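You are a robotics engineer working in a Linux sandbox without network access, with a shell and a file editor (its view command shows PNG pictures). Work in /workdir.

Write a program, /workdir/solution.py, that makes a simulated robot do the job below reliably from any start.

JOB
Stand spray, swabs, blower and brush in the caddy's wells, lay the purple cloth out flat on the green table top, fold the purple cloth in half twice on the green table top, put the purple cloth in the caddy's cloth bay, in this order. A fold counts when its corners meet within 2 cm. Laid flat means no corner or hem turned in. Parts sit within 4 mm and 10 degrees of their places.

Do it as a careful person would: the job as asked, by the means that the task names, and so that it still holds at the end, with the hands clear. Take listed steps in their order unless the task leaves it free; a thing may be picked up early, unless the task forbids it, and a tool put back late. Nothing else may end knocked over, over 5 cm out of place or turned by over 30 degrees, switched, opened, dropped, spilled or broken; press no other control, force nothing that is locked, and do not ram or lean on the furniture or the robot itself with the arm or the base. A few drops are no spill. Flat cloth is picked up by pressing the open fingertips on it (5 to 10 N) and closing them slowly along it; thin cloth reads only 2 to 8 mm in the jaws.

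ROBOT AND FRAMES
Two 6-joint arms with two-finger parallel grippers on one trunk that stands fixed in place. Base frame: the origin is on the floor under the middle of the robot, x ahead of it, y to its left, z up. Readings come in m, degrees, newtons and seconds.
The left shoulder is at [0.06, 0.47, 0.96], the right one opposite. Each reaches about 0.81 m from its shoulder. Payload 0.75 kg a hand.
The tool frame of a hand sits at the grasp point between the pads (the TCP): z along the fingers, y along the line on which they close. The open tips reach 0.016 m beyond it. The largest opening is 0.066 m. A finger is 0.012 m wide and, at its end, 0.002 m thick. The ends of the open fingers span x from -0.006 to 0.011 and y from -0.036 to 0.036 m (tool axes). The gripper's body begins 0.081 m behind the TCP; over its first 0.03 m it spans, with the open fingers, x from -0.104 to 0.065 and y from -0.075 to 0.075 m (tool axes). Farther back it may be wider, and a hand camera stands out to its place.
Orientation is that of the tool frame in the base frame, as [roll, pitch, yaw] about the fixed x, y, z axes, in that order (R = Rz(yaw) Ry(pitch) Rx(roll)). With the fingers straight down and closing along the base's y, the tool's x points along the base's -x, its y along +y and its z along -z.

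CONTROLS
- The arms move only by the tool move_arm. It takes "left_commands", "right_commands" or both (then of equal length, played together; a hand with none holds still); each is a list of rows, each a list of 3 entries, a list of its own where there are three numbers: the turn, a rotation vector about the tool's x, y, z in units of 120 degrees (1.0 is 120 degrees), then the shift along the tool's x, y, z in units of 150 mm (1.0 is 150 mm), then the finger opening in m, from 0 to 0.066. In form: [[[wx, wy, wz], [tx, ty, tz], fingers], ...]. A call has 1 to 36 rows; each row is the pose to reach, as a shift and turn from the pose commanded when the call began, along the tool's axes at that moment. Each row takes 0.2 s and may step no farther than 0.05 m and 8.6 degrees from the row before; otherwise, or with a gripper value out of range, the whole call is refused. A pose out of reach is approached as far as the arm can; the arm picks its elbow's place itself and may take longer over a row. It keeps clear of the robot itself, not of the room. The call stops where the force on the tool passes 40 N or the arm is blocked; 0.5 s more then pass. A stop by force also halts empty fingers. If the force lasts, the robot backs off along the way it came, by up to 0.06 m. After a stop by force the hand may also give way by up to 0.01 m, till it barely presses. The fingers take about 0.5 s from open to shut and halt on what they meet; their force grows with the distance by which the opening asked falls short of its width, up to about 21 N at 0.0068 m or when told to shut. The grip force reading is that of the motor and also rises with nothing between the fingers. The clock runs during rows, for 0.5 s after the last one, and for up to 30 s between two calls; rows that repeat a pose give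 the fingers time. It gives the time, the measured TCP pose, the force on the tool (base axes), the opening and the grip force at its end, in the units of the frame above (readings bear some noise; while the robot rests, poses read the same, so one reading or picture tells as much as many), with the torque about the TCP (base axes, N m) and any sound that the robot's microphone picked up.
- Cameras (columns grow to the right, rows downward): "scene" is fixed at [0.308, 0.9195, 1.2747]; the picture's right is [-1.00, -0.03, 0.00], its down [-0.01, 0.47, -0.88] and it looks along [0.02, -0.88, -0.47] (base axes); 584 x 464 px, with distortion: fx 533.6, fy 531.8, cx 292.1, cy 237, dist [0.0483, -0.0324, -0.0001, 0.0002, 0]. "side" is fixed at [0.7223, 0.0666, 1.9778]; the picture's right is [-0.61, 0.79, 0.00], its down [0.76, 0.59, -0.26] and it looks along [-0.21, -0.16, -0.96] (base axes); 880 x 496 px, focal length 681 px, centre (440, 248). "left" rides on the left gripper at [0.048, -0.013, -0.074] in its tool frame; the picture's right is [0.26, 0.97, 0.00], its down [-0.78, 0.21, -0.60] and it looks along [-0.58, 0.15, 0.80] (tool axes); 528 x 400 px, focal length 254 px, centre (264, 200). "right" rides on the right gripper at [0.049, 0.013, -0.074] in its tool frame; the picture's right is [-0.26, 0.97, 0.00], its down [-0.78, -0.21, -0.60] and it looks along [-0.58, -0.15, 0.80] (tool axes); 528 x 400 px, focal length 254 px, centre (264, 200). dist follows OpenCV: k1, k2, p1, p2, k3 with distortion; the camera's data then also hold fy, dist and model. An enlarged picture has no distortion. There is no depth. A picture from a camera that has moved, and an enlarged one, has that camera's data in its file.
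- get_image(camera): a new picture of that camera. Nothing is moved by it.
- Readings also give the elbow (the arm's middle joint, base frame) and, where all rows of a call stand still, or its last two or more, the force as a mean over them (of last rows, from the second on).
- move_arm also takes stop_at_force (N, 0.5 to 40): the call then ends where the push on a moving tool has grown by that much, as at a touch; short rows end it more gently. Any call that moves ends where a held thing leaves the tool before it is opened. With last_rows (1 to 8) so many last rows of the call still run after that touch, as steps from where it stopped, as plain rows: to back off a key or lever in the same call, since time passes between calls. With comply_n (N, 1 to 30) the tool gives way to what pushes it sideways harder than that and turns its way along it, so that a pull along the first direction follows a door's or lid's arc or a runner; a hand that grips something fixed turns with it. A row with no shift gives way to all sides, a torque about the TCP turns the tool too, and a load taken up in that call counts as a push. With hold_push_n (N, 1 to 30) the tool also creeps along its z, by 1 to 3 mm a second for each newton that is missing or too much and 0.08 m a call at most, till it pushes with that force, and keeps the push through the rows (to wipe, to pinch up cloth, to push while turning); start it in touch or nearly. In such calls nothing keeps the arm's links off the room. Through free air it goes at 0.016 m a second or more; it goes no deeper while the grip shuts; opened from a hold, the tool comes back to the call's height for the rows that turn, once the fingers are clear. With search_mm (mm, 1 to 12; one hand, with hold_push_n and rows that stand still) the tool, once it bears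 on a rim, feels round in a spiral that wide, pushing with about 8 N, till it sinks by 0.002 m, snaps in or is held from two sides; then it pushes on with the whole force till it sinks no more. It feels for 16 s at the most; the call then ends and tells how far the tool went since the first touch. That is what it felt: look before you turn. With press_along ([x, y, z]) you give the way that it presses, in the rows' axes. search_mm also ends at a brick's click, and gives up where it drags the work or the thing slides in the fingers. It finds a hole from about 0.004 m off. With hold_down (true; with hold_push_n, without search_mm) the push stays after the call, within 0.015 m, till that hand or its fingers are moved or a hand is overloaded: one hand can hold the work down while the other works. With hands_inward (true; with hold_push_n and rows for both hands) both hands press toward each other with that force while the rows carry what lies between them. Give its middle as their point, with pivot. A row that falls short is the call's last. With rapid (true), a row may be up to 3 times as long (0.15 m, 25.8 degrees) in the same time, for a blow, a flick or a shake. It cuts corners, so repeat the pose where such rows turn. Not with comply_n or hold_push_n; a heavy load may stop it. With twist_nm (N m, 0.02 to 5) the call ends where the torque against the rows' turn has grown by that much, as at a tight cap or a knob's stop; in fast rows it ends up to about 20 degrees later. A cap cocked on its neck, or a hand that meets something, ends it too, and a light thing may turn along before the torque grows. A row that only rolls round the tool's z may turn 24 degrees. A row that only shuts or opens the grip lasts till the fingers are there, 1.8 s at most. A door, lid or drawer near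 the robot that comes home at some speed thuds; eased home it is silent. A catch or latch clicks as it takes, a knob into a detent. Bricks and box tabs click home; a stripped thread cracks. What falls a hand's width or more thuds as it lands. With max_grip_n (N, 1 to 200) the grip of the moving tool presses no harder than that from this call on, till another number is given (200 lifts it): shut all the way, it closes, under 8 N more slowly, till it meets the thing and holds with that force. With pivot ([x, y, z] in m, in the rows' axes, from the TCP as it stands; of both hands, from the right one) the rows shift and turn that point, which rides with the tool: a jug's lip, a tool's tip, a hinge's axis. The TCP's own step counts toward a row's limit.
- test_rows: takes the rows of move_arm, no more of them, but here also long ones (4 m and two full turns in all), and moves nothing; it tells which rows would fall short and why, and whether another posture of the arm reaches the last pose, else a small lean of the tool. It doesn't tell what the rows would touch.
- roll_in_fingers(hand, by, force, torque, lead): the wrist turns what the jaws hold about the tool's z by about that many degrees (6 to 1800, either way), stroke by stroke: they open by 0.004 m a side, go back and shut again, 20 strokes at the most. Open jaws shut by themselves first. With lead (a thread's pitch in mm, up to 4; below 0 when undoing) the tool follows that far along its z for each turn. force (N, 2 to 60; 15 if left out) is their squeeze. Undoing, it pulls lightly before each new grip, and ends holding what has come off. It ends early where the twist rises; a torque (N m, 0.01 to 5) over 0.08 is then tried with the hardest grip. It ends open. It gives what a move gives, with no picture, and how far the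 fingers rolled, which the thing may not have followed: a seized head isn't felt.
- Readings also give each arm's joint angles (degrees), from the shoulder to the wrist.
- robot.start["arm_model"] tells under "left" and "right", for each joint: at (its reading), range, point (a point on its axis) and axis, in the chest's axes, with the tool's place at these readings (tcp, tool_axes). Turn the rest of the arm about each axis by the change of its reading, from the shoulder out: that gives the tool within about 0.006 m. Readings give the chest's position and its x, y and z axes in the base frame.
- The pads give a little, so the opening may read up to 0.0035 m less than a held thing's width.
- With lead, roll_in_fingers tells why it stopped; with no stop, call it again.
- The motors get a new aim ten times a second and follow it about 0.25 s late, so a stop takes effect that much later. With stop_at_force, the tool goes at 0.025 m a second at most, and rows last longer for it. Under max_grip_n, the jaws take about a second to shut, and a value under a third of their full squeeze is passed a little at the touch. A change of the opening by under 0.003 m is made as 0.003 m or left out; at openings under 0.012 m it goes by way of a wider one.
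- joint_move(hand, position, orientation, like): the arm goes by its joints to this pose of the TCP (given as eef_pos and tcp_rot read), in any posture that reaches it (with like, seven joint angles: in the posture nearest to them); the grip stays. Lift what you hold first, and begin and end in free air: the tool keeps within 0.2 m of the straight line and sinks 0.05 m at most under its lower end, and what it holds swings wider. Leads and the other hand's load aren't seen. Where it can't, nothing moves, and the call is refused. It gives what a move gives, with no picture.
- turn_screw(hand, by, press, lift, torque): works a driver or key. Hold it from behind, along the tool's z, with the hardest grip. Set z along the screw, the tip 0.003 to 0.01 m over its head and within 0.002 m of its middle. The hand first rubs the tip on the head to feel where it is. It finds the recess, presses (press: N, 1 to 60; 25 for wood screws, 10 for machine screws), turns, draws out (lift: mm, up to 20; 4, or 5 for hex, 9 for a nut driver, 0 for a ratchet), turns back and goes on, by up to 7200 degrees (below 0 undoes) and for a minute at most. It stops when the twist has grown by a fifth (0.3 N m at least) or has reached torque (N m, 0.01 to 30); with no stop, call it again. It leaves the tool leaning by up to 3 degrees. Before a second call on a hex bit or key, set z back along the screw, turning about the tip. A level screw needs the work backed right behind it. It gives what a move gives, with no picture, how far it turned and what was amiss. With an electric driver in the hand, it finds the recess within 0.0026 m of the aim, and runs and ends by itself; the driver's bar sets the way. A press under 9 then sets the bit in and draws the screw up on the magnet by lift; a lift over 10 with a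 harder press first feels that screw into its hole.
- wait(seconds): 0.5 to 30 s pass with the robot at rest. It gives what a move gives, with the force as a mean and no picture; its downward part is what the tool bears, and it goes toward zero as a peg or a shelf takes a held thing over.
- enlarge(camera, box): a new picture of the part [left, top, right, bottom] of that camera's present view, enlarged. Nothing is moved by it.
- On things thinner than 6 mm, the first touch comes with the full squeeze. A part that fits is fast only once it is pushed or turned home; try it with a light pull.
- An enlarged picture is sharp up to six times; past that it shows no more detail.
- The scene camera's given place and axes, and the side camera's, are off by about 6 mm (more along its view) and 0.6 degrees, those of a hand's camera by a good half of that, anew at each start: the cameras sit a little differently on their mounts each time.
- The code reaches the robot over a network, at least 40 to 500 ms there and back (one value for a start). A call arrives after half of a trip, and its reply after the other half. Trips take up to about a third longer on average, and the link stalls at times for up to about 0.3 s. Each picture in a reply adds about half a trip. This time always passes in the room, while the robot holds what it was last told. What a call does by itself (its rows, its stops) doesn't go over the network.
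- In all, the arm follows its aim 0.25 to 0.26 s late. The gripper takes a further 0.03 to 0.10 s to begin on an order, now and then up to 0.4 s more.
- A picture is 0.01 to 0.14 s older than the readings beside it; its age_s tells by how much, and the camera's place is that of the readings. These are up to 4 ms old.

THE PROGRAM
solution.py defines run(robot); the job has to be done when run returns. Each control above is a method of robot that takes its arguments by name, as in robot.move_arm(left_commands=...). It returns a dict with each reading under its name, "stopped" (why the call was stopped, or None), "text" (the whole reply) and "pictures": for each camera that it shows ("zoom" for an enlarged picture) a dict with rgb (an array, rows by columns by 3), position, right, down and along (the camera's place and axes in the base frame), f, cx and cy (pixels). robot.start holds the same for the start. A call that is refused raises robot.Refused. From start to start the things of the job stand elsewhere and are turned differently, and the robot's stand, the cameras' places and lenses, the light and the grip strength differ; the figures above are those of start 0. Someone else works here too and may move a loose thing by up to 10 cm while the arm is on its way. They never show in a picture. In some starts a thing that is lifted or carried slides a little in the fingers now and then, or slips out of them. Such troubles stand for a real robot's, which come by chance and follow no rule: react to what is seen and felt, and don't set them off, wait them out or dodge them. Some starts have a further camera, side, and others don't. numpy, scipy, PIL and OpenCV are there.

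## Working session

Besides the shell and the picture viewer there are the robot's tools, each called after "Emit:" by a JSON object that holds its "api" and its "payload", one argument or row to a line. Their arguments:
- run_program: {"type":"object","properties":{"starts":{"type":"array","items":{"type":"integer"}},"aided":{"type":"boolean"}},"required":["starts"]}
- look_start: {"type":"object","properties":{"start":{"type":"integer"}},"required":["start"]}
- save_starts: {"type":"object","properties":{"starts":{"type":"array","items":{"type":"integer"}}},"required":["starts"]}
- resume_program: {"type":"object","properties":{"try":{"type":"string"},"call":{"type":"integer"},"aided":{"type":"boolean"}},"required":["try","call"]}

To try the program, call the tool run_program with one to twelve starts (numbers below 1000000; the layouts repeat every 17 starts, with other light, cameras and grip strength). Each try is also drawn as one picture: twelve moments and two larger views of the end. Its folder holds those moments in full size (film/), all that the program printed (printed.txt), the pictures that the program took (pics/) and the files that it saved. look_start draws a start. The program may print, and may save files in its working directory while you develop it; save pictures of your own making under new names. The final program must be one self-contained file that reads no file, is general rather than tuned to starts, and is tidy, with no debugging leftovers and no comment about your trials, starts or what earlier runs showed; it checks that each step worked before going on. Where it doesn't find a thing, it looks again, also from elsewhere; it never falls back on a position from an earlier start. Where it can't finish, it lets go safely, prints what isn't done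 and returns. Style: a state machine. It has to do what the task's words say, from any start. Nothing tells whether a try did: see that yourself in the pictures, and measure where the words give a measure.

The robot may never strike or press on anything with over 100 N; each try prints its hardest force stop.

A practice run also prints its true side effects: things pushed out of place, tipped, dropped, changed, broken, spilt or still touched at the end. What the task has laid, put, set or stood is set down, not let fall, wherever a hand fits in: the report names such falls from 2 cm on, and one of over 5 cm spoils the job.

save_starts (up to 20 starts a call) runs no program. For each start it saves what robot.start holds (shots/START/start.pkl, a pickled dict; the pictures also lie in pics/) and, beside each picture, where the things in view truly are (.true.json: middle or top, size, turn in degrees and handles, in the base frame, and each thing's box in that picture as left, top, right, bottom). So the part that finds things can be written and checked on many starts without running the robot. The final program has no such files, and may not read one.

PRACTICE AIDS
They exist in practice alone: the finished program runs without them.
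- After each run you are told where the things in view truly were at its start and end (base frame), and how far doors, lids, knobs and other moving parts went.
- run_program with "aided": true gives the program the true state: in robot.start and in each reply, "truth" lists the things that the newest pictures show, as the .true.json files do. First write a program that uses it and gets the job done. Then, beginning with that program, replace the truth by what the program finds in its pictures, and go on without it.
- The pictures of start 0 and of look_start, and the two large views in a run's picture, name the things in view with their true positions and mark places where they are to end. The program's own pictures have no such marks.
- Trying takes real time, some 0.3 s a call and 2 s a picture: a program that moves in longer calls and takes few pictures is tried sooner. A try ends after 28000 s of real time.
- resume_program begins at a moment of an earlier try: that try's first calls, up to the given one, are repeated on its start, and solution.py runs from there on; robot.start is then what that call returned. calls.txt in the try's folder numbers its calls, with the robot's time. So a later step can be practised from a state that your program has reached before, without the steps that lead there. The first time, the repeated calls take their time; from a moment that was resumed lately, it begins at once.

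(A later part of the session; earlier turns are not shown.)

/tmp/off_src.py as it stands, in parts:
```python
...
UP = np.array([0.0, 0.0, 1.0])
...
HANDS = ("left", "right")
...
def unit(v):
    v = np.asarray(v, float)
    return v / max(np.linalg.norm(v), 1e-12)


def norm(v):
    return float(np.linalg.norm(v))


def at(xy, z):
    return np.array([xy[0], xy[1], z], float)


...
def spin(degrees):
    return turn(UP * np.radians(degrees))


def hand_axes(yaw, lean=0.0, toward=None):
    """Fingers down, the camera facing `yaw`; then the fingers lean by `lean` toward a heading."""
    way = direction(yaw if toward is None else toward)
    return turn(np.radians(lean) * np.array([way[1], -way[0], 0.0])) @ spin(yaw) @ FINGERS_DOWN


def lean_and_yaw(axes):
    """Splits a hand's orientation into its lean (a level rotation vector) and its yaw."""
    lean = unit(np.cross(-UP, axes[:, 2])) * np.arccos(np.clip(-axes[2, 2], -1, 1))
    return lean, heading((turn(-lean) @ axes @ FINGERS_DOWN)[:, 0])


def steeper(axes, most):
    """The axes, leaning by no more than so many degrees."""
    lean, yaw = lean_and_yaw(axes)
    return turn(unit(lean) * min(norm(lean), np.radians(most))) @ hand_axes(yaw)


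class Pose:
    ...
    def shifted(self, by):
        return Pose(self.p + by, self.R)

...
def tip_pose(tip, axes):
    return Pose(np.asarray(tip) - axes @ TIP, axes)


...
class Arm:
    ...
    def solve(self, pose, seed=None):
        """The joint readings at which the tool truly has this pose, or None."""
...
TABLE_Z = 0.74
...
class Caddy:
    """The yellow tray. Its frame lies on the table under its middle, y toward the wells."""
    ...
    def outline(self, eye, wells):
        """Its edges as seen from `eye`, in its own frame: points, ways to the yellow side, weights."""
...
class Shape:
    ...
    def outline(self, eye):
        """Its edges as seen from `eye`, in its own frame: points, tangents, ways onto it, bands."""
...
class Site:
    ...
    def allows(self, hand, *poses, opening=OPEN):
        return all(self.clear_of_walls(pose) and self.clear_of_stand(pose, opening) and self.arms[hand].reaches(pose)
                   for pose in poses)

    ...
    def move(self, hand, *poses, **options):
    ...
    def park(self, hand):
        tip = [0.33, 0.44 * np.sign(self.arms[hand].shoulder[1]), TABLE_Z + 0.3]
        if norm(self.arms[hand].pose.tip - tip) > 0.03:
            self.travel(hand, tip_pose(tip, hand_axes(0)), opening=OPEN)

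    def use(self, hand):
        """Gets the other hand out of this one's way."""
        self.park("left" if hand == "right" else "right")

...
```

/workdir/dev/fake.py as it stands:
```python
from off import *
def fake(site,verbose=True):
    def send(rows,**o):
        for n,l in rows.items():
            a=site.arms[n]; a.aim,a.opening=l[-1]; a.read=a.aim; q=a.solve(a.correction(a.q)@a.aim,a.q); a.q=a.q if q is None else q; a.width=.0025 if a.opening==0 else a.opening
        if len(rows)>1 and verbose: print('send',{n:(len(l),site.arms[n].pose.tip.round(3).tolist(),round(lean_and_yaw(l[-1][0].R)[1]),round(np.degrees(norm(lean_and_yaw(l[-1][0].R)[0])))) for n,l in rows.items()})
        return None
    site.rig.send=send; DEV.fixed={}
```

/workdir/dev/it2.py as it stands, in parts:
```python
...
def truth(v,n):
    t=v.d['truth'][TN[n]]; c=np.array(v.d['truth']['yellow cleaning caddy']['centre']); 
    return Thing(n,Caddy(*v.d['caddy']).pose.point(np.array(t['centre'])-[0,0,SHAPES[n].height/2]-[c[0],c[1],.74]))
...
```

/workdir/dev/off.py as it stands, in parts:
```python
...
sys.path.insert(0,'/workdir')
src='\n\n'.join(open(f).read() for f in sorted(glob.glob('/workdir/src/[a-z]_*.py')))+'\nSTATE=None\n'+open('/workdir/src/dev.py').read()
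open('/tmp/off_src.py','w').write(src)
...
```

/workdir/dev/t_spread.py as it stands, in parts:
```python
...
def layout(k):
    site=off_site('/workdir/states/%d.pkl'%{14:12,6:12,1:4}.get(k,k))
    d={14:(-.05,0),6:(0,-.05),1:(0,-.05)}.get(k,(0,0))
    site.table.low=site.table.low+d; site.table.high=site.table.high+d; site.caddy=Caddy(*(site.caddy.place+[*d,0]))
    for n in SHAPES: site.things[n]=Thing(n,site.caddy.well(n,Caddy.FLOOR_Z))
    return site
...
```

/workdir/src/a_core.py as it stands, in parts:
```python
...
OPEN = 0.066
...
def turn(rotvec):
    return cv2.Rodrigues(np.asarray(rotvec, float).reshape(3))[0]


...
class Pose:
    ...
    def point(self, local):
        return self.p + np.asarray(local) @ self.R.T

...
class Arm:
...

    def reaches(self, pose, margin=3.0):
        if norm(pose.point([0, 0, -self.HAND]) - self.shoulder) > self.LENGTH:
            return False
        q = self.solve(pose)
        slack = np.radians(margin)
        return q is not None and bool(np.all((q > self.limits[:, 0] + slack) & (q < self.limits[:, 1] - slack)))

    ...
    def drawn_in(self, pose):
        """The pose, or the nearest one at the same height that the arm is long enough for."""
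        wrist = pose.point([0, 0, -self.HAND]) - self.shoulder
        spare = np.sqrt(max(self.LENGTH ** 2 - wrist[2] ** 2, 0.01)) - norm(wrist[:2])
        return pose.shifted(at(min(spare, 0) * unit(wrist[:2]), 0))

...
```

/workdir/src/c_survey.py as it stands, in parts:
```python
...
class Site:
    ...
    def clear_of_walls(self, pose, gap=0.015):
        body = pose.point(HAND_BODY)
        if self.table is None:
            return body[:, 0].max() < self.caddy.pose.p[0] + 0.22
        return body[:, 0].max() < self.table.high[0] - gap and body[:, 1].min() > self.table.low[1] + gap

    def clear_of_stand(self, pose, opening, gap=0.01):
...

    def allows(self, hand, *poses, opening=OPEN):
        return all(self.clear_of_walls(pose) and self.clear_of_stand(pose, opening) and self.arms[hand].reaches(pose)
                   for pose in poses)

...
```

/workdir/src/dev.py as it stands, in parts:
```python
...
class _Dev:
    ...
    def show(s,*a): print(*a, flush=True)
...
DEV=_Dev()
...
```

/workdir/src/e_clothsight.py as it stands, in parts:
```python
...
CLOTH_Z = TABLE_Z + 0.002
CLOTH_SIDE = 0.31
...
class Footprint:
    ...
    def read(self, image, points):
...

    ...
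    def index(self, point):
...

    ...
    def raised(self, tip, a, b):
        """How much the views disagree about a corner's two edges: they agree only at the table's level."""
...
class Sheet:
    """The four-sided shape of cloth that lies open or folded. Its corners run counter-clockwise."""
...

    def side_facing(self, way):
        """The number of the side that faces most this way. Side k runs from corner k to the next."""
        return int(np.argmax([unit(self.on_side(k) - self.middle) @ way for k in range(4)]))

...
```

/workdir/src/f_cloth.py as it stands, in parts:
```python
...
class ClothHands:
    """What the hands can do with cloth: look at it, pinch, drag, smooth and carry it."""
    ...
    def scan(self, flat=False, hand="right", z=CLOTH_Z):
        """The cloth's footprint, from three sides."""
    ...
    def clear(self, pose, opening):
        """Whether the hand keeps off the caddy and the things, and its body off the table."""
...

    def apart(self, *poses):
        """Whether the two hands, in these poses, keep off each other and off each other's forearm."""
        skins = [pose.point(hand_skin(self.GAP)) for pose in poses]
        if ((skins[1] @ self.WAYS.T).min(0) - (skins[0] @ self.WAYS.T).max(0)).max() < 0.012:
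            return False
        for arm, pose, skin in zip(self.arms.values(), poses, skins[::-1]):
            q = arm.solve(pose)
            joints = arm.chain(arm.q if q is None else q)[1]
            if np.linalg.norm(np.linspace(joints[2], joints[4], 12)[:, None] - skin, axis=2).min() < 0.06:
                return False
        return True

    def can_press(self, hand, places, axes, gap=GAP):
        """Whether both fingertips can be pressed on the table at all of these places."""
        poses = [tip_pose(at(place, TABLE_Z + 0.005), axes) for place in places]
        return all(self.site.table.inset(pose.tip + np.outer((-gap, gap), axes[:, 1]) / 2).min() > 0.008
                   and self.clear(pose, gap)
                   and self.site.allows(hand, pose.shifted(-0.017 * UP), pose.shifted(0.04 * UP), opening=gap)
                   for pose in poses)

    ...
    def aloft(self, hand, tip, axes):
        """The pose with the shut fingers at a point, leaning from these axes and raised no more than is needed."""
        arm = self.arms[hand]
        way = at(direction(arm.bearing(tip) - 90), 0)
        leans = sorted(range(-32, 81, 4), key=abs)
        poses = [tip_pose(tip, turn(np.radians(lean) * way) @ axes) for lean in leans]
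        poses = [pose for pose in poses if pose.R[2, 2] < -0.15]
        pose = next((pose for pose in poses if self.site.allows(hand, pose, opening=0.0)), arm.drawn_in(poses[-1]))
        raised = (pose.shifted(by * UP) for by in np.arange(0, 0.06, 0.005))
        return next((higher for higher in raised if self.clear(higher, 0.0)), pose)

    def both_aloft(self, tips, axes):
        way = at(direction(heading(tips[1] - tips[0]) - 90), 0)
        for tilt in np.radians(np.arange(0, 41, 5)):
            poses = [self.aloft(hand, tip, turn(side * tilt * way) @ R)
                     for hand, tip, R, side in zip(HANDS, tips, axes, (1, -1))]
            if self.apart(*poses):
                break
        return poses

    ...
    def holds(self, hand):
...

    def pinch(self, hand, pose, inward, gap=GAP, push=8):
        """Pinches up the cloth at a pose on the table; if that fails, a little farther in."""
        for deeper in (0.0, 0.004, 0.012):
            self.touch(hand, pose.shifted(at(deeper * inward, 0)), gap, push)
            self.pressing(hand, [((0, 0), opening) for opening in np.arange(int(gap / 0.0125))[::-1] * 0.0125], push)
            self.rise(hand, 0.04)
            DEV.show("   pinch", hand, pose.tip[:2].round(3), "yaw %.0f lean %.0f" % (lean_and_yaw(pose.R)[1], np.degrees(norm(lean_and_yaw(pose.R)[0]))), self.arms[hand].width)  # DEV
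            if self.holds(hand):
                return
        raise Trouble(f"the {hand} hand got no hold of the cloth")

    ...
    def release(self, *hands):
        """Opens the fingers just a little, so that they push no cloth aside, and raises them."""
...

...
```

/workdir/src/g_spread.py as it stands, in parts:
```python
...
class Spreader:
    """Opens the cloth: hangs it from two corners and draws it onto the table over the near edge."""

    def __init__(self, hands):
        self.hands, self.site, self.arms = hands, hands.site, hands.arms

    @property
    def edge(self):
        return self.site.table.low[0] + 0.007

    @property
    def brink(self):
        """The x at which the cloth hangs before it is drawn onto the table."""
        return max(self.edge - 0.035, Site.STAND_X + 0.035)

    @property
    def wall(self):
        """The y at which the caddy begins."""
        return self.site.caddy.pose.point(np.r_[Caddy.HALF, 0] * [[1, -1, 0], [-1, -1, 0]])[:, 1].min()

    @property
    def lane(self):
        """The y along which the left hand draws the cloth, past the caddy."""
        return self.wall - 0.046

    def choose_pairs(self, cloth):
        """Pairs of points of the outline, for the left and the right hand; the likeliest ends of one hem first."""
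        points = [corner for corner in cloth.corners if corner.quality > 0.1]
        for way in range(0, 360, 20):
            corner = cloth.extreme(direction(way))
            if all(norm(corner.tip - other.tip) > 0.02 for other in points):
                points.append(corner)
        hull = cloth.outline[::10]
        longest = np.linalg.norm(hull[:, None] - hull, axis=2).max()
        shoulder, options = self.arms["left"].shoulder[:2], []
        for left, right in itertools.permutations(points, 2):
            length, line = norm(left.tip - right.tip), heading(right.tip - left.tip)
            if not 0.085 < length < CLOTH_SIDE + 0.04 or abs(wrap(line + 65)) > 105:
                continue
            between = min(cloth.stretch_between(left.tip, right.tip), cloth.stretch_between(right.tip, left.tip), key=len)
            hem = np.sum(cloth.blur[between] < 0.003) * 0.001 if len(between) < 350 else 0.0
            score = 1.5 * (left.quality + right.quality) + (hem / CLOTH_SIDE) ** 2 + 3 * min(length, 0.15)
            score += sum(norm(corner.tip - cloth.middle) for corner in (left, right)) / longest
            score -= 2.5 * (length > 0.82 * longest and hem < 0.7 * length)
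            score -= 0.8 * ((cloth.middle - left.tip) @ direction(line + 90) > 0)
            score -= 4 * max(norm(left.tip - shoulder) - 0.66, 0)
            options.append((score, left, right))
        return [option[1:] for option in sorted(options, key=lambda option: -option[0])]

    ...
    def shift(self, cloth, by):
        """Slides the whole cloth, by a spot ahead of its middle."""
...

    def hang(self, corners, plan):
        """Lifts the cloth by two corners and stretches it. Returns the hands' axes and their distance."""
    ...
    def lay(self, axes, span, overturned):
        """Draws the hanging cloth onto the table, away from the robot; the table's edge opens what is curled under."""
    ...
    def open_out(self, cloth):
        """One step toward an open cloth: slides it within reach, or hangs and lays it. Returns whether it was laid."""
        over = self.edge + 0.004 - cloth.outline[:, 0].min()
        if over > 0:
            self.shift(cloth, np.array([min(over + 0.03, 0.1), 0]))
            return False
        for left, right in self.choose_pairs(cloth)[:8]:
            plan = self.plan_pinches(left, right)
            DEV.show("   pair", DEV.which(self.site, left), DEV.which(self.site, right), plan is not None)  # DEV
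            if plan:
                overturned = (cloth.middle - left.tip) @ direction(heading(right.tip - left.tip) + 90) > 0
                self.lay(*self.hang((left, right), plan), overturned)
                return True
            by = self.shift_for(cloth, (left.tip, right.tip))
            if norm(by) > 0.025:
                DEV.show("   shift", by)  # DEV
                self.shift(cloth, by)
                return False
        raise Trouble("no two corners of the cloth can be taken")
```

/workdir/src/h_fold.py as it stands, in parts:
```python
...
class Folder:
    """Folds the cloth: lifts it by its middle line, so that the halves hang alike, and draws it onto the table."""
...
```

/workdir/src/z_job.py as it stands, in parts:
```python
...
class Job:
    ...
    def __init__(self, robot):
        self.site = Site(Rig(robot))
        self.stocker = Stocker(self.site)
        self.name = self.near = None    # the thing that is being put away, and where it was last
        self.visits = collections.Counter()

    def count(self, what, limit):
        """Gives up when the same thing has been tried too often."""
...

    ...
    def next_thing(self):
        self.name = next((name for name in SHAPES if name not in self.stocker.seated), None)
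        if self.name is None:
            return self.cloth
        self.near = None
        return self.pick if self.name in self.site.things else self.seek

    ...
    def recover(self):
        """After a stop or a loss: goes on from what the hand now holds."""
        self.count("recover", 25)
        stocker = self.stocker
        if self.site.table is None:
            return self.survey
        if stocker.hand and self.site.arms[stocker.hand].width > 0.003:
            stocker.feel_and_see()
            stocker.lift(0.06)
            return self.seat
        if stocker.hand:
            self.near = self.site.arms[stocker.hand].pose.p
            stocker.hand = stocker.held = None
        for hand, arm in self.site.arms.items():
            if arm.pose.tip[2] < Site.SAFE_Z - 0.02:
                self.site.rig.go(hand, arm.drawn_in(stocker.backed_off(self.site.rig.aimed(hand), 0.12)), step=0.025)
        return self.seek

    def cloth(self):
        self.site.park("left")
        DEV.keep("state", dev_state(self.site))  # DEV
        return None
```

```bash
cd /workdir && python3 - <<'EOF'
p='/workdir/src/f_cloth.py'; s=open(p).read()
s=s.replace("np.arange(int(gap / 0.0125))[::-1] * 0.0125","np.linspace(gap, 0, round(gap / 0.013) + 1)[1:]")
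open(p,'w').write(s)

p='/workdir/src/e_clothsight.py'; s=open(p).read()
s=s.replace('''    def side_facing(self, way):''','''    @property
    def open(self):
        """Whether it is spread to about its full size, though corners may be turned in."""
        return self.sides.min() > 0.9 * CLOTH_SIDE and self.fill > 0.92 and self.lacks.max() < 0.055

    @property
    def flat(self):
        return self.sides.min() > 0.95 * CLOTH_SIDE and self.fill > 0.97 and self.lacks.max() < 0.0085

    def folded(self, times):
        """Whether it has the size of the cloth folded in half so often; layers that don't meet make it larger."""
        sizes = np.sort([self.sides[::2].mean(), self.sides[1::2].mean()])
        excess = sizes - CLOTH_SIDE * np.array([0.5, 1 / times])
        return self.fill > 0.9 and excess.min() > -0.025 and excess.max() < 0.025

    def side_facing(self, way):''')
open(p,'w').write(s)

p='/workdir/src/g_spread.py'; s=open(p).read()
s=s.replace('''        self.hands, self.site, self.arms = hands, hands.site, hands.arms

    @property
    def edge''','''        self.hands, self.site, self.arms = hands, hands.site, hands.arms
        self.smoothed = []      # the corners that were smoothed since the cloth was laid: (place, what it lacked)
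        self.tried = []         # the pairs of places at which the cloth could not be lifted

    @property
    def edge''')
s=s.replace('''            score -= 4 * max(norm(left.tip - shoulder) - 0.66, 0)
''','''            score -= 4 * max(norm(left.tip - shoulder) - 0.66, 0)
            score -= 2 * sum(norm(left.tip - a) + norm(right.tip - b) < 0.04 for a, b in self.tried)
''')
s=s.replace('''                self.lay(*self.hang((left, right), plan), overturned)
                return True
''','''                self.tried.append((left.tip, right.tip))
                self.lay(*self.hang((left, right), plan), overturned)
                self.tried, self.smoothed = [], []
                return
''')
s=s.replace('''        """One step toward an open cloth: slides it within reach, or hangs and lays it. Returns whether it was laid."""''','''        """One step toward an open cloth: slides it within reach, or hangs and lays it."""''')
s=s.replace("            return False\n        for left, right in self.choose_pairs","            return\n        for left, right in self.choose_pairs")
s=s.replace("                self.shift(cloth, by)\n                return False\n","                self.shift(cloth, by)\n                return\n")
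s+='''
    def rough_corners(self, sheet):
        """The corners that are turned in or stand up, and that smoothing has not yet failed to help."""
        rough = []
        for k, tip in enumerate(sheet.corners if sheet.open else []):
            before = [lack for way, lack in self.smoothed if way @ unit(tip - sheet.middle) > 0.8]
            helped = not before or len(before) < 3 and sheet.lacks[k] < before[-1] - 0.004
            if helped and (sheet.lacks[k] > 0.0065 or sheet.raised[k] > 0.004):
                rough.append(k)
        return rough

    def smooth(self, cloth, sheet):
        """Sweeps the rough corners outward, from behind where their tips lie if they are turned in."""
        done, corners = False, self.rough_corners(sheet)
        for k in corners:
            out, first = unit(sheet.corners[k] - sheet.middle), max(2 * sheet.lacks[k] + 0.018, 0.045)
            if self.hands.smooth(sheet.corners[k] - first * out, out):
                DEV.show("   smoothed", k, "%.3f" % first)  # DEV
                if first > 0.062:
                    self.hands.smooth(sheet.corners[k] - 0.048 * out, out)
                self.smoothed.append((out, sheet.lacks[k]))
                done = True
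        if not done and sheet.outline[:, 1].max() > self.wall - 0.09:
            self.shift(cloth, np.array([0, self.wall - 0.11 - sheet.outline[:, 1].max()]))
        elif not done:
            self.smoothed += [(unit(sheet.corners[k] - sheet.middle), 0.0) for k in corners]

    def put_down(self):
        """Lets go of the cloth, wherever the hands are; a hand that holds it aloft first lays it on the table."""
        hands = self.hands
        aloft = [hand for hand, arm in self.arms.items()
                 if hands.holds(hand) and (arm.pose.tip[2] > TABLE_Z + 0.06 or arm.pose.tip[0] < self.edge + 0.08)]
        for hand, arm in self.arms.items():
            arm.aim = arm.read
            if hand not in aloft[-1:] and (arm.opening < 0.02 or arm.pose.tip[2] < TABLE_Z + 0.1):
                hands.release(hand)
        for hand in aloft[-1:]:
            pose, y = self.arms[hand].pose, self.lane - (0.05 if hand == "left" else 0.15)
            self.site.use(hand)
            way = ((pose.tip, 0.34), ((self.edge + 0.06, y), 0.34), ((self.edge + 0.16, y), 0.12), ((self.edge + 0.22, y), 0.025))
            self.site.move(hand, *[hands.aloft(hand, at(place, TABLE_Z + height), steeper(pose.R, 10)) for place, height in way])
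            hands.release(hand)
            hands.middle = np.array([self.edge + 0.15, y])
'''
open(p,'w').write(s)

p='/workdir/src/z_job.py'; s=open(p).read()
s=s.replace('''        self.name = self.near = None    # the thing that is being put away, and where it was last
''','''        self.hands = ClothHands(self.site)
        self.spreader = Spreader(self.hands)
        self.folder = Folder(self.spreader)
        self.name = self.near = None    # the thing that is being put away, and where it was last
        self.cloth = self.sheet = None  # the cloth as it was last seen
        self.folds = 0                  # how many folds were begun since it lay flat
        self.stowed = False
''')
s=s.replace('''            return self.cloth
''','''            return self.check_bay if self.stowed else self.inspect
''')
s=s.replace('''            return self.survey
        if stocker.hand and''','''            return self.survey
        if self.name is None:
            self.spreader.put_down()
            return self.inspect
        if stocker.hand and''')
s=s[:s.index("    def cloth(self):")]+'''    def inspect(self):
        """Looks at the cloth, and goes on from the shape that it has."""
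        self.count("get the cloth into shape", 45)
        self.cloth = self.hands.scan(flat=self.folds > 0)
        self.sheet = Sheet(self.cloth)
        DEV.sheet(self.site, self.sheet)  # DEV
        while self.folds and not self.sheet.folded(self.folds):
            self.folds -= 1
        if self.folds:
            return self.fold if self.folds == 1 else self.stow
        if self.spreader.rough_corners(self.sheet):
            return self.smooth
        return self.fold if self.sheet.flat else self.spread

    def spread(self):
        self.spreader.open_out(self.cloth)
        return self.inspect

    def smooth(self):
        self.spreader.smooth(self.cloth, self.sheet)
        return self.inspect

    def fold(self):
        self.folds += 1
        (self.folder.fold_once if self.folds == 1 else self.folder.fold_again)(self.sheet)
        return self.inspect

    def stow(self):
        self.folder.stow(self.sheet)
        return self.check_bay

    def check_bay(self):
        self.cloth = self.hands.scan(flat=True, hand="left", z=CLOTH_Z + Caddy.FLOOR_Z)
        self.sheet = Sheet(self.cloth)
        DEV.sheet(self.site, self.sheet)  # DEV
        local = self.site.caddy.pose.local(np.c_[self.cloth.outline, np.zeros(len(self.cloth.outline))])[:, :2] - Caddy.BAY
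        DEV.show("   in bay", local.min(0), local.max(0))  # DEV
        self.stowed = True
        return self.finish

    def finish(self):
        for hand in HANDS:
            self.site.park(hand)
        return None
'''
open(p,'w').write(s)

p='/workdir/src/dev.py'; s=open(p).read()
s+='''
def _sheet(site,s):
    t=DEV.truth.get('purple cloth'); r=lambda a:(np.array(a)*1e3).round().astype(int).tolist()
    if s.fill>.85 and s.sides.min()>.12: print('     sheet',r(s.sides),'fill %.2f'%s.fill,'lacks',r(s.lacks),'raised',r(s.raised),'at',r(s.corners[s.corners.sum(1).argmin()]),*([] if not t else ['pairs',sorted(r([norm(np.subtract(a,b)) for a,b in itertools.combinations(t['own_corners'],2)]))]))
def _way(F,way):
    if not getattr(DEV,'ways',0): return
    for pair in way: print('     ',*['%s y%4.0f l%3.0f %s%s'%((p.tip*1e3-[0,0,740]).round().astype(int),lean_and_yaw(p.R)[1],np.degrees(norm(lean_and_yaw(p.R)[0])),'' if F.hands.clear(p,0.) else 'HIT',''if F.site.allows(h,p,opening=0.) else 'FAR') for h,p in zip(HANDS,pair)],'' if F.hands.apart(*pair) else 'CLASH')
DEV.sheet=_sheet; DEV.way=_way
'''
open(p,'w').write(s)
EOF
cat > dev/t_fold.py <<'EOF'
import sys; sys.path.insert(0,'/workdir/dev')
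from t_spread import *
def rect(o,w,h,ang=0):
    s=Sheet.__new__(Sheet); c=o+np.array([w/2,-h/2]); R=spin(ang)[:2,:2]
    s.corners=c+np.array([[w,h],[-w,h],[-w,-h],[w,-h]])/2@R.T
    s.outline=np.concatenate([np.linspace(s.corners[k],s.corners[(k+1)%4],50) for k in range(4)]); s.misfit=0
    s.moved_onto=lambda cloth,by,edge: rect(o+by,w,h,ang); return s
for k in map(int,sys.argv[2:]):
    site=layout(k); fake(site,False); H=ClothHands(site); S=Spreader(H); F=Folder(S); DEV.ways=1; H.scan=lambda **k:None; H.middle=np.zeros(2)
    print('==== layout',k,site.table.low,site.caddy.place); t=time.time(); x0=max(S.edge,.25)
    for c,step,sh in (('1',F.fold_once,rect(np.array([x0+.015,S.wall-.026]),.31,.31)),('2',F.fold_again,rect(np.array([x0+.014,S.wall-.025]),.31,.155)),('3',F.stow,rect(np.array([x0+.015,S.wall-.026]),.157,.157))):
        if c not in sys.argv[1]: continue
        site.park('left'); site.park('right'); print('--',step.__name__)
        try: step(sh)
        except Trouble as e: print('TROUBLE',e)
    print('cpu %.1f'%(time.time()-t))
EOF
python3 dev/t_fold.py 123 3 0
```

```text
==== layout 3 [ 0.276 -0.644] [ 0.4977  0.1925 -0.001 ]
-- fold_once
   pinch left [ 0.453 -0.02 ] yaw -90 lean 20 0.0025
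   pinch right [ 0.453 -0.298] yaw -90 lean 0 0.0025
      [453 -20  80] y -90 l 13  [ 453 -302   80] y -90 l  0  
      [453 -20 170] y -90 l 17  [ 453 -302  170] y -90 l  0  
      [418 -66 170] y -68 l 22  [ 526 -326  170] y -68 l  0  
      [ 383 -112  170] y -45 l 26  [ 582 -311  170] y -45 l  0  
      [ 348 -158  170] y -21 l 32  [ 609 -266  170] y -23 l  4  
      [ 313 -204  170] y   3 l 40  [ 595 -204  170] y  -0 l  8  
      [ 313 -204  160] y   3 l 40  [ 595 -204  160] y  -0 l  8  
      [ 313 -174  125] y   2 l 33  [ 595 -174  125] y  -0 l  8  
      [ 313 -124   80] y   1 l 18  [ 595 -124   80] y  -0 l 12  
      [313 -64  35] y  -0 l 10  [595 -64  35] y  -0 l 24  
      [313 -24  14] y  -0 l 10  [595 -24  14] y  -0 l 32  
   widths [0.0025, 0.0025]
-- fold_again
   pinch right [ 0.452 -0.134] yaw -90 lean 10 0.0025
   pinch left [ 0.452 -0.023] yaw -90 lean 30 0.0025
      [452 -23  80] y -90 l 30  [ 452 -138   80] y -90 l 10  
      [452 -23 170] y -90 l 30  [ 452 -138  170] y -90 l 10  
      [248 -24 170] y -90 l 30  [ 248 -139  170] y -90 l 10  
      [248 -24  70] y -90 l 30  [ 248 -139   70] y -90 l 10  
      [303 -24  50] y -90 l 30  [ 303 -139   50] y -90 l 10  
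      [353 -24  45] y -90 l 30  [ 353 -139   45] y -90 l 10  
      [393 -24  30] y -90 l 30  [ 393 -139   30] y -90 l 10  
      [423 -24  14] y -90 l 30  [ 423 -139   14] y -90 l 10  
   widths [0.0025, 0.0025]
-- stow
   pinch right [ 0.438 -0.137] yaw -91 lean 12 0.0025
   pinch left [ 0.438 -0.027] yaw -88 lean 31 0.0025
      [438 -27  80] y -88 l 25  [ 438 -141   80] y -90 l 24  
      [438 -27 170] y -88 l 25  [ 438 -141  170] y -90 l 24  
      [248 184 170] y -88 l 25  [248  70 170] y -90 l 24  
      [248 184  70] y -88 l 25  [248  70  70] y -90 l 24  
      [303 184  50] y -88 l 25  [303  70  50] y -90 l 24  
      [403 184  60] y -88 l 25  [403  70  60] y -90 l 24  
      [478 183  50] y -88 l 20  [478  70  50] y -88 l 31  
      [528 183  35] y -88 l 10  [528  70  35] y -88 l 40  
      [550 183  24] y -88 l 10  [550  69  24] y -87 l 47  
   widths [0.0025, 0.0025]
cpu 1.1
==== layout 0 [ 0.328 -0.648] [ 0.5544  0.1884 -0.0004]
-- fold_once
   pinch left [ 0.505 -0.024] yaw -90 lean 43 0.0025
   pinch right [ 0.505 -0.302] yaw -90 lean 0 0.0025
      [505 -24  80] y -91 l 21  [ 505 -306   80] y -90 l  0  
      [505 -24 170] y -91 l 24  [ 505 -306  170] y -90 l  0  
      [470 -70 170] y -68 l 30  [ 578 -330  170] y -68 l  0  
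      [ 435 -116  170] y -45 l 34  [ 634 -315  170] y -45 l  8  
      [ 400 -162  170] y -21 l 40  [ 661 -270  170] y -23 l 16  
      [ 365 -208  170] y   4 l 49  [ 647 -208  170] y  -0 l 20  
      [ 365 -208  160] y   4 l 49  [ 647 -208  160] y  -0 l 20  
      [ 365 -178  125] y   3 l 37  [ 647 -178  125] y  -0 l 20  
      [ 365 -128   80] y   1 l 22  [ 647 -128   80] y  -0 l 24  
      [365 -68  35] y   0 l 12  [647 -68  35] y  -0 l 36  
      [365 -28  14] y  -0 l 10  [647 -28  19] y  -0 l 52  
   widths [0.0025, 0.0025]
-- fold_again
   nearer [-0.024 -0.001] misfit 0.0000
   pinch right [ 0.48  -0.139] yaw -90 lean 10 0.0025
   pinch left [ 0.48  -0.028] yaw -90 lean 30 0.0025
      [480 -28  80] y -90 l 30  [ 480 -143   80] y -90 l 10  
      [480 -28 170] y -90 l 30  [ 480 -143  170] y -90 l 10  
      [300 -28 170] y -90 l 30  [ 300 -143  170] y -90 l 10  
      [300 -28  70] y -90 l 30  [ 300 -143   70] y -90 l 10  
      [355 -28  50] y -90 l 30  [ 355 -143   50] y -90 l 10  
      [405 -28  45] y -90 l 30  [ 405 -143   45] y -90 l 10  
      [445 -28  30] y -90 l 30  [ 445 -143   30] y -90 l 10  
      [475 -28  14] y -90 l 30  [ 475 -143   14] y -90 l 10  
   widths [0.0025, 0.0025]
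-- stow
   nearer [-0.025  0.01 ] misfit 0.0000
   pinch right [ 0.465 -0.131] yaw -91 lean 12 0.0025
   pinch left [ 0.465 -0.021] yaw -88 lean 31 0.0025
      [465 -21  80] y -88 l 25  [ 465 -135   80] y -90 l 24  
      [465 -21 170] y -88 l 25  [ 465 -135  170] y -90 l 24  
      [300 179 170] y -88 l 25  [300  65 170] y -90 l 24  
      [300 179  70] y -88 l 25  [300  65  70] y -90 l 24  
      [355 179  50] y -88 l 25  [355  65  50] y -90 l 24  
      [459 179  60] y -88 l 20  [459  65  60] y -89 l 28  
      [534 179  50] y -88 l 10  [534  65  50] y -87 l 39  
      [584 179  35] y -88 l 10  [584  65  35] y -83 l 78 HITFAR 
      [606 179  24] y -89 l 14  [606  65  24] y -83 l 78 HITFAR 
   widths [0.0025, 0.0025]
cpu 1.9
```

```bash
cd /workdir && cat > /tmp/t.py <<'EOF'
import sys; sys.path.insert(0,'/workdir/dev')
from t_spread import *
site=layout(0); H=ClothHands(site); S=Spreader(H)
print(np.degrees(site.arms['left'].limits).T)
for x in (.49,.505,.52):
  for lean in (30,37,43,48):
    R=hand_axes(-90,lean); p=tip_pose([x,-.027,TABLE_Z-.012],R); q=site.arms['left'].solve(p)
    print(x,lean,None if q is None else np.degrees(q).round(),H.clear(p.shifted(.017*UP),.064),H.clear(p.shifted(.017*UP),.04))
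for yaw in (-90,-110,-135,90,60):
  for h in (.035,.05,.065,.08,.12,.17):
    best=None
    for x in np.arange(.5,.68,.005):
        p=H.aloft('right',np.array([x,.055,TABLE_Z+h]),hand_axes(yaw))
        if site.allows('right',p,opening=0.) and H.clear(p,0.) and abs(p.tip[2]-TABLE_Z-h)<.001: best=(round(x,3),round(np.degrees(norm(lean_and_yaw(p.R)[0]))))
    print(yaw,h,best,end=' | ')
  print()
EOF
python3 /tmp/t.py
```

```text
[[-175. -104.    2. -175. -105. -175.]
 [ 175.   70.  178.  175.  126.  175.]]
0.49 30 [ 42.  68.  42.  28.  54. -59.] True True
0.49 37 [ 41.  65.  50.  40.  47. -70.] False False
0.49 43 [ 39.  65.  55.  52.  44. -82.] False False
0.49 48 [ 38.  65.  59.  62.  43. -92.] False False
0.505 30 [ 41.  73.  33.  27.  59. -57.] True True
0.505 37 [ 40.  69.  43.  38.  51. -68.] True True
0.505 43 [ 38.  67.  49.  49.  47. -79.] True True
0.505 48 [ 37.  67.  53.  59.  46. -89.] False False
0.52 30 None True True
0.52 37 [ 39.  73.  34.  36.  55. -65.] True True
0.52 43 [ 37.  71.  42.  47.  50. -76.] True True
0.52 48 [ 36.  70.  46.  56.  48. -85.] False False
-90 0.035 (np.float64(0.59), 52) | -90 0.05 (np.float64(0.605), 56) | -90 0.065 (np.float64(0.615), 60) | -90 0.08 (np.float64(0.625), 60) | -90 0.12 (np.float64(0.645), 64) | -90 0.17 (np.float64(0.665), 72) | 
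-110 0.035 (np.float64(0.585), 48) | -110 0.05 (np.float64(0.605), 56) | -110 0.065 (np.float64(0.615), 60) | -110 0.08 (np.float64(0.625), 60) | -110 0.12 (np.float64(0.645), 64) | -110 0.17 (np.float64(0.665), 72) | 
-135 0.035 None | -135 0.05 None | -135 0.065 None | -135 0.08 None | -135 0.12 None | -135 0.17 None | 
90 0.035 (np.float64(0.595), 56) | 90 0.05 (np.float64(0.605), 60) | 90 0.065 (np.float64(0.615), 60) | 90 0.08 (np.float64(0.625), 64) | 90 0.12 (np.float64(0.645), 68) | 90 0.17 (np.float64(0.665), 76) | 
60 0.035 (np.float64(0.595), 56) | 60 0.05 (np.float64(0.605), 60) | 60 0.065 (np.float64(0.615), 60) | 60 0.08 (np.float64(0.625), 64) | 60 0.12 (np.float64(0.645), 68) | 60 0.17 (np.float64(0.665), 76) | 
```

```bash
cd /workdir && python3 - <<'EOF'
p='/workdir/src/c_survey.py'; s=open(p).read()
s=s.replace('''    def allows(self, hand, *poses, opening=OPEN):
        return all(self.clear_of_walls(pose) and self.clear_of_stand(pose, opening) and self.arms[hand].reaches(pose)
                   for pose in poses)''','''    def allows(self, hand, *poses, opening=OPEN, margin=3.0):
        return all(self.clear_of_walls(pose) and self.clear_of_stand(pose, opening)
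                   and self.arms[hand].reaches(pose, margin) for pose in poses)''')
open(p,'w').write(s)
p='/workdir/src/a_core.py'; s=open(p).read()
s=s.replace("def reaches(self, pose, margin=3.0):","def reaches(self, pose, margin):")
open(p,'w').write(s)
p='/workdir/src/f_cloth.py'; s=open(p).read()
s=s.replace("pose.shifted(-0.017 * UP), pose.shifted(0.04 * UP), opening=gap)","pose.shifted(-0.013 * UP), pose.shifted(0.04 * UP), opening=gap, margin=1.5)")
old=s[s.index("        leans = sorted(range(-32, 81, 4), key=abs)"):s.index("    def both_aloft")]
s=s.replace(old,'''        leaning = [turn(np.radians(lean) * way) @ axes for lean in sorted(range(-32, 81, 4), key=abs)]
        leaning = [R for R in leaning if R[2, 2] < -0.15]
        poses = (tip_pose(tip + by * UP, R) for by in np.arange(0, 0.06, 0.006) for R in leaning)
        pose = next((pose for pose in poses if arm.spans(pose) and self.clear(pose, 0.0)
                     and self.site.allows(hand, pose, opening=0.0, margin=1.5)), None)
        return pose or arm.drawn_in(tip_pose(tip + max(TABLE_Z + 0.12 - tip[2], 0) * UP, leaning[-1]))

''')
open(p,'w').write(s)
p='/workdir/src/a_core.py'; s=open(p).read()
s=s.replace('''    def reaches(self, pose, margin):
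        if norm(pose.point([0, 0, -self.HAND]) - self.shoulder) > self.LENGTH:
            return False
        q = self.solve(pose)
''','''    def spans(self, pose):
        return norm(pose.point([0, 0, -self.HAND]) - self.shoulder) <= self.LENGTH

    def reaches(self, pose, margin):
        q = self.solve(pose) if self.spans(pose) else None
''')
open(p,'w').write(s)
EOF
grep -n "reaches(" src/*.py; python3 dev/t_fold.py 123 0 8 14 1 12 6
```

```text
src/a_core.py:296:    def reaches(self, pose, margin):
src/c_survey.py:73:                   and self.arms[hand].reaches(pose, margin) for pose in poses)
==== layout 0 [ 0.328 -0.648] [ 0.5544  0.1884 -0.0004]
-- fold_once
   pinch left [ 0.505 -0.024] yaw -90 lean 37 0.0025
   pinch right [ 0.505 -0.302] yaw -90 lean 0 0.0025
      [505 -24  80] y -91 l 21  [ 505 -306   80] y -90 l  0  
      [505 -24 170] y -91 l 24  [ 505 -306  170] y -90 l  0  
      [470 -70 170] y -68 l 30  [ 578 -330  170] y -68 l  0  
      [ 435 -116  170] y -45 l 34  [ 634 -315  170] y -45 l  8  
      [ 400 -162  170] y -21 l 40  [ 661 -270  170] y -23 l 16  
      [ 365 -208  170] y   4 l 49  [ 647 -208  170] y  -0 l 20  
      [ 365 -208  160] y   4 l 49  [ 647 -208  160] y  -0 l 20  
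      [ 365 -178  125] y   3 l 37  [ 647 -178  125] y  -0 l 20  
      [ 365 -128   80] y   1 l 22  [ 647 -128   80] y  -0 l 24  
      [365 -68  35] y   0 l 12  [647 -68  35] y  -0 l 36  
      [365 -28  14] y  -0 l 10  [647 -28  14] y  -0 l 48 FAR 
   widths [0.0025, 0.0025]
-- fold_again
   pinch right [ 0.504 -0.138] yaw -90 lean 0 0.0025
   pinch left [ 0.504 -0.027] yaw -90 lean 37 0.0025
      [504 -27  80] y -90 l 37  [ 504 -142   80] y -90 l  0  
      [504 -27 170] y -90 l 37  [ 504 -142  170] y -90 l  0  
      [300 -28 170] y -90 l 37  [ 300 -143  170] y -90 l  0  
      [300 -28  70] y -90 l 37  [ 300 -143   70] y -90 l  0  
      [355 -28  50] y -90 l 37  [ 355 -143   50] y -90 l  0  
      [405 -28  45] y -90 l 37  [ 405 -143   45] y -90 l  0  
      [445 -28  30] y -90 l 37  [ 445 -143   30] y -90 l  0  
      [475 -28  14] y -90 l 37  [ 475 -143   14] y -90 l  0  
   widths [0.0025, 0.0025]
-- stow
   nearer [-0.025 -0.   ] misfit 0.0000
   pinch right [ 0.465 -0.141] yaw -91 lean 12 0.0025
   pinch left [ 0.465 -0.031] yaw -88 lean 31 0.0025
      [465 -31  80] y -88 l 25  [ 465 -145   80] y -90 l 24  
      [465 -31 170] y -89 l 26  [ 465 -145  170] y -90 l 19  
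      [300 179 170] y -88 l 25  [300  65 170] y -90 l 24  
      [300 179  70] y -88 l 25  [300  65  70] y -90 l 24  
      [355 179  50] y -88 l 25  [355  65  50] y -90 l 24  
      [459 179  60] y -88 l 25  [459  65  60] y -89 l 30  
      [534 179  50] y -88 l 10  [534  65  50] y -88 l 36 FAR 
      [584 179  35] y -88 l 10  [584  65  41] y -86 l 55 FAR 
      [606 179  24] y -89 l 12 FAR [606  65  66] y -85 l 62 FAR 
   widths [0.0025, 0.0025]
cpu 1.5
==== layout 8 [ 0.32  -0.704] [0.5479 0.1485 0.0417]
-- fold_once
   nearer [-0.04  0.  ] misfit 0.0000
   pinch left [ 0.457 -0.068] yaw -90 lean 37 0.0025
   pinch right [ 0.457 -0.346] yaw -90 lean 0 0.0025
      [457 -68  80] y -91 l 21  [ 457 -350   80] y -90 l  0  
      [457 -68 170] y -91 l 29  [ 457 -350  170] y -90 l  0  
      [ 432 -114  170] y -68 l 34  [ 540 -374  170] y -67 l  0  
      [ 407 -160  170] y -44 l 42  [ 606 -359  170] y -45 l  0  
      [ 382 -206  170] y -20 l 48  [ 642 -314  170] y -22 l  8  
      [ 357 -252  170] y   5 l 60  [ 639 -252  170] y   0 l 12  
      [ 357 -252  160] y   5 l 60  [ 639 -252  160] y   0 l 12  
      [ 357 -222  125] y   4 l 49  [ 639 -222  125] y   0 l 12  
      [ 357 -172   80] y   2 l 33  [ 639 -172   80] y   0 l 16  
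      [ 357 -112   35] y   1 l 19  [ 639 -112   35] y   0 l 24 FAR 
      [357 -72  14] y   0 l 12  [639 -72  14] y   0 l 32 FAR 
   widths [0.0025, 0.0025]
-- fold_again
   nearer [-0.039 -0.001] misfit 0.0000
   pinch right [ 0.457 -0.183] yaw -90 lean 0 0.0025
   pinch left [ 0.457 -0.072] yaw -90 lean 37 0.0025
      [457 -72  80] y -90 l 37  [ 457 -187   80] y -90 l  0  
      [457 -72 170] y -90 l 37  [ 457 -187  170] y -90 l  0  
      [292 -72 170] y -90 l 37  [ 292 -187  170] y -90 l  0  
      [292 -72  70] y -90 l 37  [ 292 -187   70] y -90 l  0  
      [347 -72  50] y -90 l 37  [ 347 -187   50] y -90 l  0  
      [397 -72  45] y -90 l 37  [ 397 -187   45] y -90 l  0  
      [437 -72  30] y -90 l 37  [ 437 -187   30] y -90 l  0  
      [467 -72  14] y -90 l 37  [ 467 -187   14] y -90 l  0  
   widths [0.0025, 0.0025]
-- stow
   nearer [-0.06  0.01] misfit 0.0000
   pinch right [ 0.422 -0.175] yaw -91 lean 12 0.0025
   pinch left [ 0.422 -0.065] yaw -88 lean 31 0.0025
      [422 -65  80] y -88 l 25  [ 422 -179   80] y -90 l 24  
      [422 -65 170] y -88 l 25  [ 422 -179  170] y -90 l 24  
      [292 135 170] y -88 l 25  [292  22 170] y -90 l 24  
      [292 135  70] y -88 l 25  [292  22  70] y -90 l 24  
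      [347 135  50] y -88 l 25  [347  22  50] y -90 l 24  
      [453 135  60] y -86 l 25  [458  22  60] y -87 l 24  
      [528 139  50] y -86 l 20  [533  25  50] y -85 l 33  
      [578 141  35] y -86 l 12  [583  27  35] y -85 l 42  
      [600 142  24] y -86 l 15  [605  28  30] y -84 l 50 FAR 
   widths [0.0025, 0.0025]
cpu 2.5
==== layout 14 [ 0.178 -0.648] [0.4035 0.1904 0.0035]
-- fold_once
   pinch left [ 0.42  -0.022] yaw -90 lean 10 0.0025
   pinch right [ 0.42 -0.3 ] yaw -90 lean 0 0.0025
      [420 -22  80] y -90 l 10  [ 420 -304   80] y -90 l  0  
      [420 -22 170] y -90 l 13  [ 420 -304  170] y -90 l  0  
      [385 -68 170] y -68 l 18  [ 493 -329  170] y -67 l  0  
      [ 350 -114  170] y -45 l 22  [ 549 -313  170] y -45 l  0  
      [ 315 -160  170] y -21 l 32  [ 576 -268  170] y -22 l 12  
      [ 280 -206  170] y   3 l 40  [ 562 -206  170] y   0 l  8  
      [ 280 -206  160] y   3 l 36  [ 562 -206  160] y   0 l  8  
      [ 280 -176  125] y   2 l 29  [ 562 -176  125] y   0 l  8  
      [ 280 -126   80] y   1 l 15  [ 562 -126   80] y   0 l  8  
      [280 -66  35] y   0 l 10  [562 -66  35] y   0 l 16  
      [280 -26  14] y   0 l 10  [562 -26  14] y   0 l 24  
   widths [0.0025, 0.0025]
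-- fold_again
   pinch right [ 0.419 -0.136] yaw -90 lean 10 0.0025
   pinch left [ 0.419 -0.025] yaw 90 lean 10 0.0025
      [419 -25  80] y  90 l 10  [ 419 -140   80] y -90 l 10  
      [419 -25 170] y  90 l 13  [ 419 -140  170] y -90 l 10  
      [215 -26 170] y  90 l 10  [ 215 -141  170] y -90 l 10  
      [215 -26 150] y  90 l 10  [ 215 -141  150] y -90 l 10  
      [245 -26 110] y  90 l 10  [ 245 -141  110] y -90 l 10  
      [290 -26  70] y  90 l 10  [ 290 -141   70] y -90 l 10  
      [370 -26  30] y  90 l 10  [ 370 -141   30] y -90 l 10  
      [400 -26  14] y  90 l 10  [ 400 -141   14] y -90 l 10  
   widths [0.0025, 0.0025]
-- stow
   pinch right [ 0.405 -0.139] yaw -91 lean 12 0.0025
   pinch left [ 0.405 -0.03 ] yaw -88 lean 31 0.0025
      [405 -30  80] y -88 l 25  [ 405 -143   80] y -90 l 24  
      [405 -30 170] y -88 l 25  [ 405 -143  170] y -90 l 24  
      [215 181 170] y -88 l 25  [215  67 170] y -90 l 24  
      [215 181 150] y -88 l 25  [215  67 150] y -90 l 24  
      [245 181 110] y -88 l 25  [245  67 110] y -90 l 24  
      [308 181  60] y -88 l 25  [309  67  60] y -90 l 24  
      [383 181  50] y -88 l 25  [384  67  50] y -90 l 24  
      [433 181  35] y -88 l 25  [434  68  35] y -89 l 27  
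      [455 181  24] y -88 l 20  [456  68  24] y -88 l 28  
   widths [0.0025, 0.0025]
cpu 1.2
==== layout 1 [ 0.276 -0.694] [0.4899 0.1502 0.0329]
-- fold_once
   pinch left [ 0.453 -0.065] yaw -90 lean 30 0.0025
   pinch right [ 0.453 -0.343] yaw -90 lean 0 0.0025
      [453 -65  80] y -91 l 21  [ 453 -347   80] y -90 l  0  
      [453 -65 170] y -91 l 25  [ 453 -347  170] y -90 l  0  
      [ 418 -111  170] y -68 l 30  [ 526 -371  170] y -67 l  0  
      [ 383 -157  170] y -44 l 38  [ 582 -356  170] y -45 l  0  
      [ 348 -203  170] y -20 l 44  [ 608 -311  170] y -22 l  0  
      [ 313 -249  170] y   5 l 56  [ 595 -249  170] y   0 l  4  
      [ 313 -249  160] y   5 l 56  [ 595 -249  160] y   0 l  4  
      [ 313 -219  125] y   3 l 44  [ 595 -219  125] y   0 l  4  
      [ 313 -169   80] y   2 l 29  [ 595 -169   80] y   0 l  8  
      [ 313 -109   35] y   1 l 15  [ 595 -109   35] y   0 l 16  
      [313 -69  14] y  -0 l 10  [595 -69  14] y   0 l 24  
   widths [0.0025, 0.0025]
-- fold_again
   pinch right [ 0.452 -0.179] yaw -90 lean 10 0.0025
   pinch left [ 0.452 -0.068] yaw -90 lean 30 0.0025
      [452 -68  80] y -90 l 30  [ 452 -183   80] y -90 l 10  
      [452 -68 170] y -90 l 30  [ 452 -183  170] y -90 l 10  
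      [248 -69 170] y -90 l 30  [ 248 -184  170] y -90 l 10  
      [248 -69  70] y -90 l 30  [ 248 -184   70] y -90 l 10  
      [303 -69  50] y -90 l 30  [ 303 -184   50] y -90 l 10  
      [353 -69  45] y -90 l 30  [ 353 -184   45] y -90 l 10  
      [393 -69  30] y -90 l 30  [ 393 -184   30] y -90 l 10  
      [423 -69  14] y -90 l 30  [ 423 -184   14] y -90 l 10  
   widths [0.0025, 0.0025]
-- stow
   pinch right [ 0.438 -0.183] yaw -90 lean 7 0.0025
   pinch left [ 0.438 -0.073] yaw -88 lean 38 0.0025
      [438 -73  80] y -88 l 30  [ 438 -186   80] y -89 l 21  
      [438 -73 170] y -88 l 28  [ 438 -186  170] y -89 l 17  
      [248 138 170] y -88 l 30  [248  24 170] y -89 l 21  
      [248 138  70] y -88 l 30  [248  24  70] y -89 l 21  
      [303 138  50] y -88 l 30  [303  24  50] y -89 l 21  
      [395 138  60] y -86 l 30  [399  24  60] y -87 l 21  
      [470 140  50] y -86 l 25  [474  27  50] y -86 l 21  
      [520 142  35] y -86 l 25  [524  28  35] y -84 l 30  
      [542 143  24] y -86 l 20  [546  29  24] y -84 l 32 FAR 
   widths [0.0025, 0.0025]
cpu 1.2
==== layout 12 [ 0.228 -0.648] [0.4535 0.1904 0.0035]
-- fold_once
   pinch left [ 0.42  -0.022] yaw -90 lean 10 0.0025
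   pinch right [ 0.42 -0.3 ] yaw -90 lean 0 0.0025
      [420 -22  80] y -90 l 10  [ 420 -304   80] y -90 l  0  
      [420 -22 170] y -90 l 13  [ 420 -304  170] y -90 l  0  
      [385 -68 170] y -68 l 18  [ 493 -329  170] y -67 l  0  
      [ 350 -114  170] y -45 l 22  [ 549 -313  170] y -45 l  0  
      [ 315 -160  170] y -21 l 32  [ 576 -268  170] y -22 l  0  
      [ 280 -206  170] y   3 l 40  [ 562 -206  170] y   0 l  0  
      [ 280 -206  160] y   3 l 36  [ 562 -206  160] y   0 l  0  
      [ 280 -176  125] y   2 l 29  [ 562 -176  125] y   0 l  0  
      [ 280 -126   80] y   1 l 15  [ 562 -126   80] y   0 l  4  
      [280 -66  35] y   0 l 10  [562 -66  35] y   0 l 16  
      [280 -26  14] y   0 l 10  [562 -26  14] y   0 l 24  
   widths [0.0025, 0.0025]
-- fold_again
   pinch right [ 0.419 -0.136] yaw -90 lean 10 0.0025
   pinch left [ 0.419 -0.025] yaw 90 lean 10 0.0025
      [419 -25  80] y  90 l 10  [ 419 -140   80] y -90 l 10  
      [419 -25 170] y  90 l 13  [ 419 -140  170] y -90 l 10  
      [215 -26 170] y  90 l 10  [ 215 -141  170] y -90 l 10  
      [215 -26  70] y  90 l 10  [ 215 -141   70] y -90 l 10  
      [255 -26  50] y  90 l 10  [ 255 -141   50] y -90 l 10  
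      [305 -26  45] y  90 l 10  [ 305 -141   45] y -90 l 10  
      [345 -26  30] y  90 l 10  [ 345 -141   30] y -90 l 10  
      [375 -26  14] y  90 l 10  [ 375 -141   14] y -90 l 10  
   widths [0.0025, 0.0025]
-- stow
   pinch right [ 0.405 -0.139] yaw -91 lean 12 0.0025
   pinch left [ 0.405 -0.03 ] yaw -88 lean 31 0.0025
      [405 -30  80] y -88 l 25  [ 405 -143   80] y -90 l 24  
      [405 -30 170] y -88 l 25  [ 405 -143  170] y -90 l 24  
      [215 181 170] y -88 l 25  [215  67 170] y -90 l 24  
      [215 181  70] y -88 l 25  [215  67  70] y -90 l 24  
      [255 181  50] y -88 l 25  [255  67  50] y -90 l 24  
      [358 181  60] y -88 l 25  [359  67  60] y -90 l 24  
      [433 181  50] y -88 l 25  [434  67  50] y -90 l 24 FAR 
      [483 181  35] y -88 l 20  [484  68  35] y -88 l 31  
      [505 181  24] y -88 l 15  [506  68  24] y -87 l 33 FAR 
   widths [0.0025, 0.0025]
cpu 1.2
==== layout 6 [ 0.228 -0.698] [0.4535 0.1404 0.0035]
-- fold_once
   pinch left [ 0.42  -0.072] yaw -90 lean 30 0.0025
   pinch right [ 0.42 -0.35] yaw -90 lean 0 0.0025
      [420 -72  80] y -90 l 17  [ 420 -354   80] y -90 l  0  
      [420 -72 170] y -91 l 21  [ 420 -354  170] y -90 l  0  
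      [ 385 -118  170] y -68 l 26  [ 493 -379  170] y -67 l  0  
      [ 350 -164  170] y -44 l 34  [ 549 -363  170] y -45 l  0  
      [ 315 -210  170] y -20 l 43  [ 576 -318  170] y -22 l  0  
      [ 280 -256  170] y   4 l 52  [ 562 -256  170] y   0 l  0  
      [ 280 -256  160] y   4 l 52  [ 562 -256  160] y   0 l  0  
      [ 280 -226  125] y   4 l 44  [ 562 -226  125] y   0 l  0  
      [ 280 -176   80] y   2 l 29  [ 562 -176   80] y   0 l  0  
      [ 280 -116   35] y   1 l 15  [ 562 -116   35] y   0 l  8  
      [280 -76  14] y   0 l 10  [562 -76  14] y   0 l 12 FAR 
   widths [0.0025, 0.0025]
-- fold_again
   pinch right [ 0.419 -0.186] yaw -90 lean 10 0.0025
   pinch left [ 0.419 -0.075] yaw -90 lean 30 0.0025
      [419 -75  80] y -90 l 30  [ 419 -190   80] y -90 l 10  
      [419 -75 170] y -90 l 30  [ 419 -190  170] y -90 l 10  
      [215 -76 170] y -90 l 30  [ 215 -191  170] y -90 l 10  
      [215 -76  70] y -90 l 30  [ 215 -191   70] y -90 l 10  
      [255 -76  50] y -90 l 30  [ 255 -191   50] y -90 l 10  
      [305 -76  45] y -90 l 30  [ 305 -191   45] y -90 l 10  
      [345 -76  30] y -90 l 30  [ 345 -191   30] y -90 l 10  
      [375 -76  14] y -90 l 30  [ 375 -191   14] y -90 l 10  
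   widths [0.0025, 0.0025]
-- stow
   pinch right [ 0.405 -0.189] yaw -91 lean 12 0.0025
   pinch left [ 0.405 -0.08 ] yaw -88 lean 31 0.0025
      [405 -80  80] y -88 l 25  [ 405 -193   80] y -90 l 24  
      [405 -80 170] y -88 l 25  [ 405 -193  170] y -90 l 24  
      [215 131 170] y -88 l 25  [215  17 170] y -90 l 24  
      [215 131  70] y -88 l 25  [215  17  70] y -90 l 24  
      [255 131  50] y -88 l 25  [255  17  50] y -90 l 24  
      [358 131  60] y -88 l 25  [359  17  60] y -90 l 24  
      [433 131  50] y -88 l 25  [434  17  50] y -90 l 24  
      [483 131  35] y -88 l 25  [484  18  35] y -89 l 26  
      [505 131  24] y -88 l 25  [506  18  24] y -88 l 29  
   widths [0.0025, 0.0025]
cpu 1.2
```

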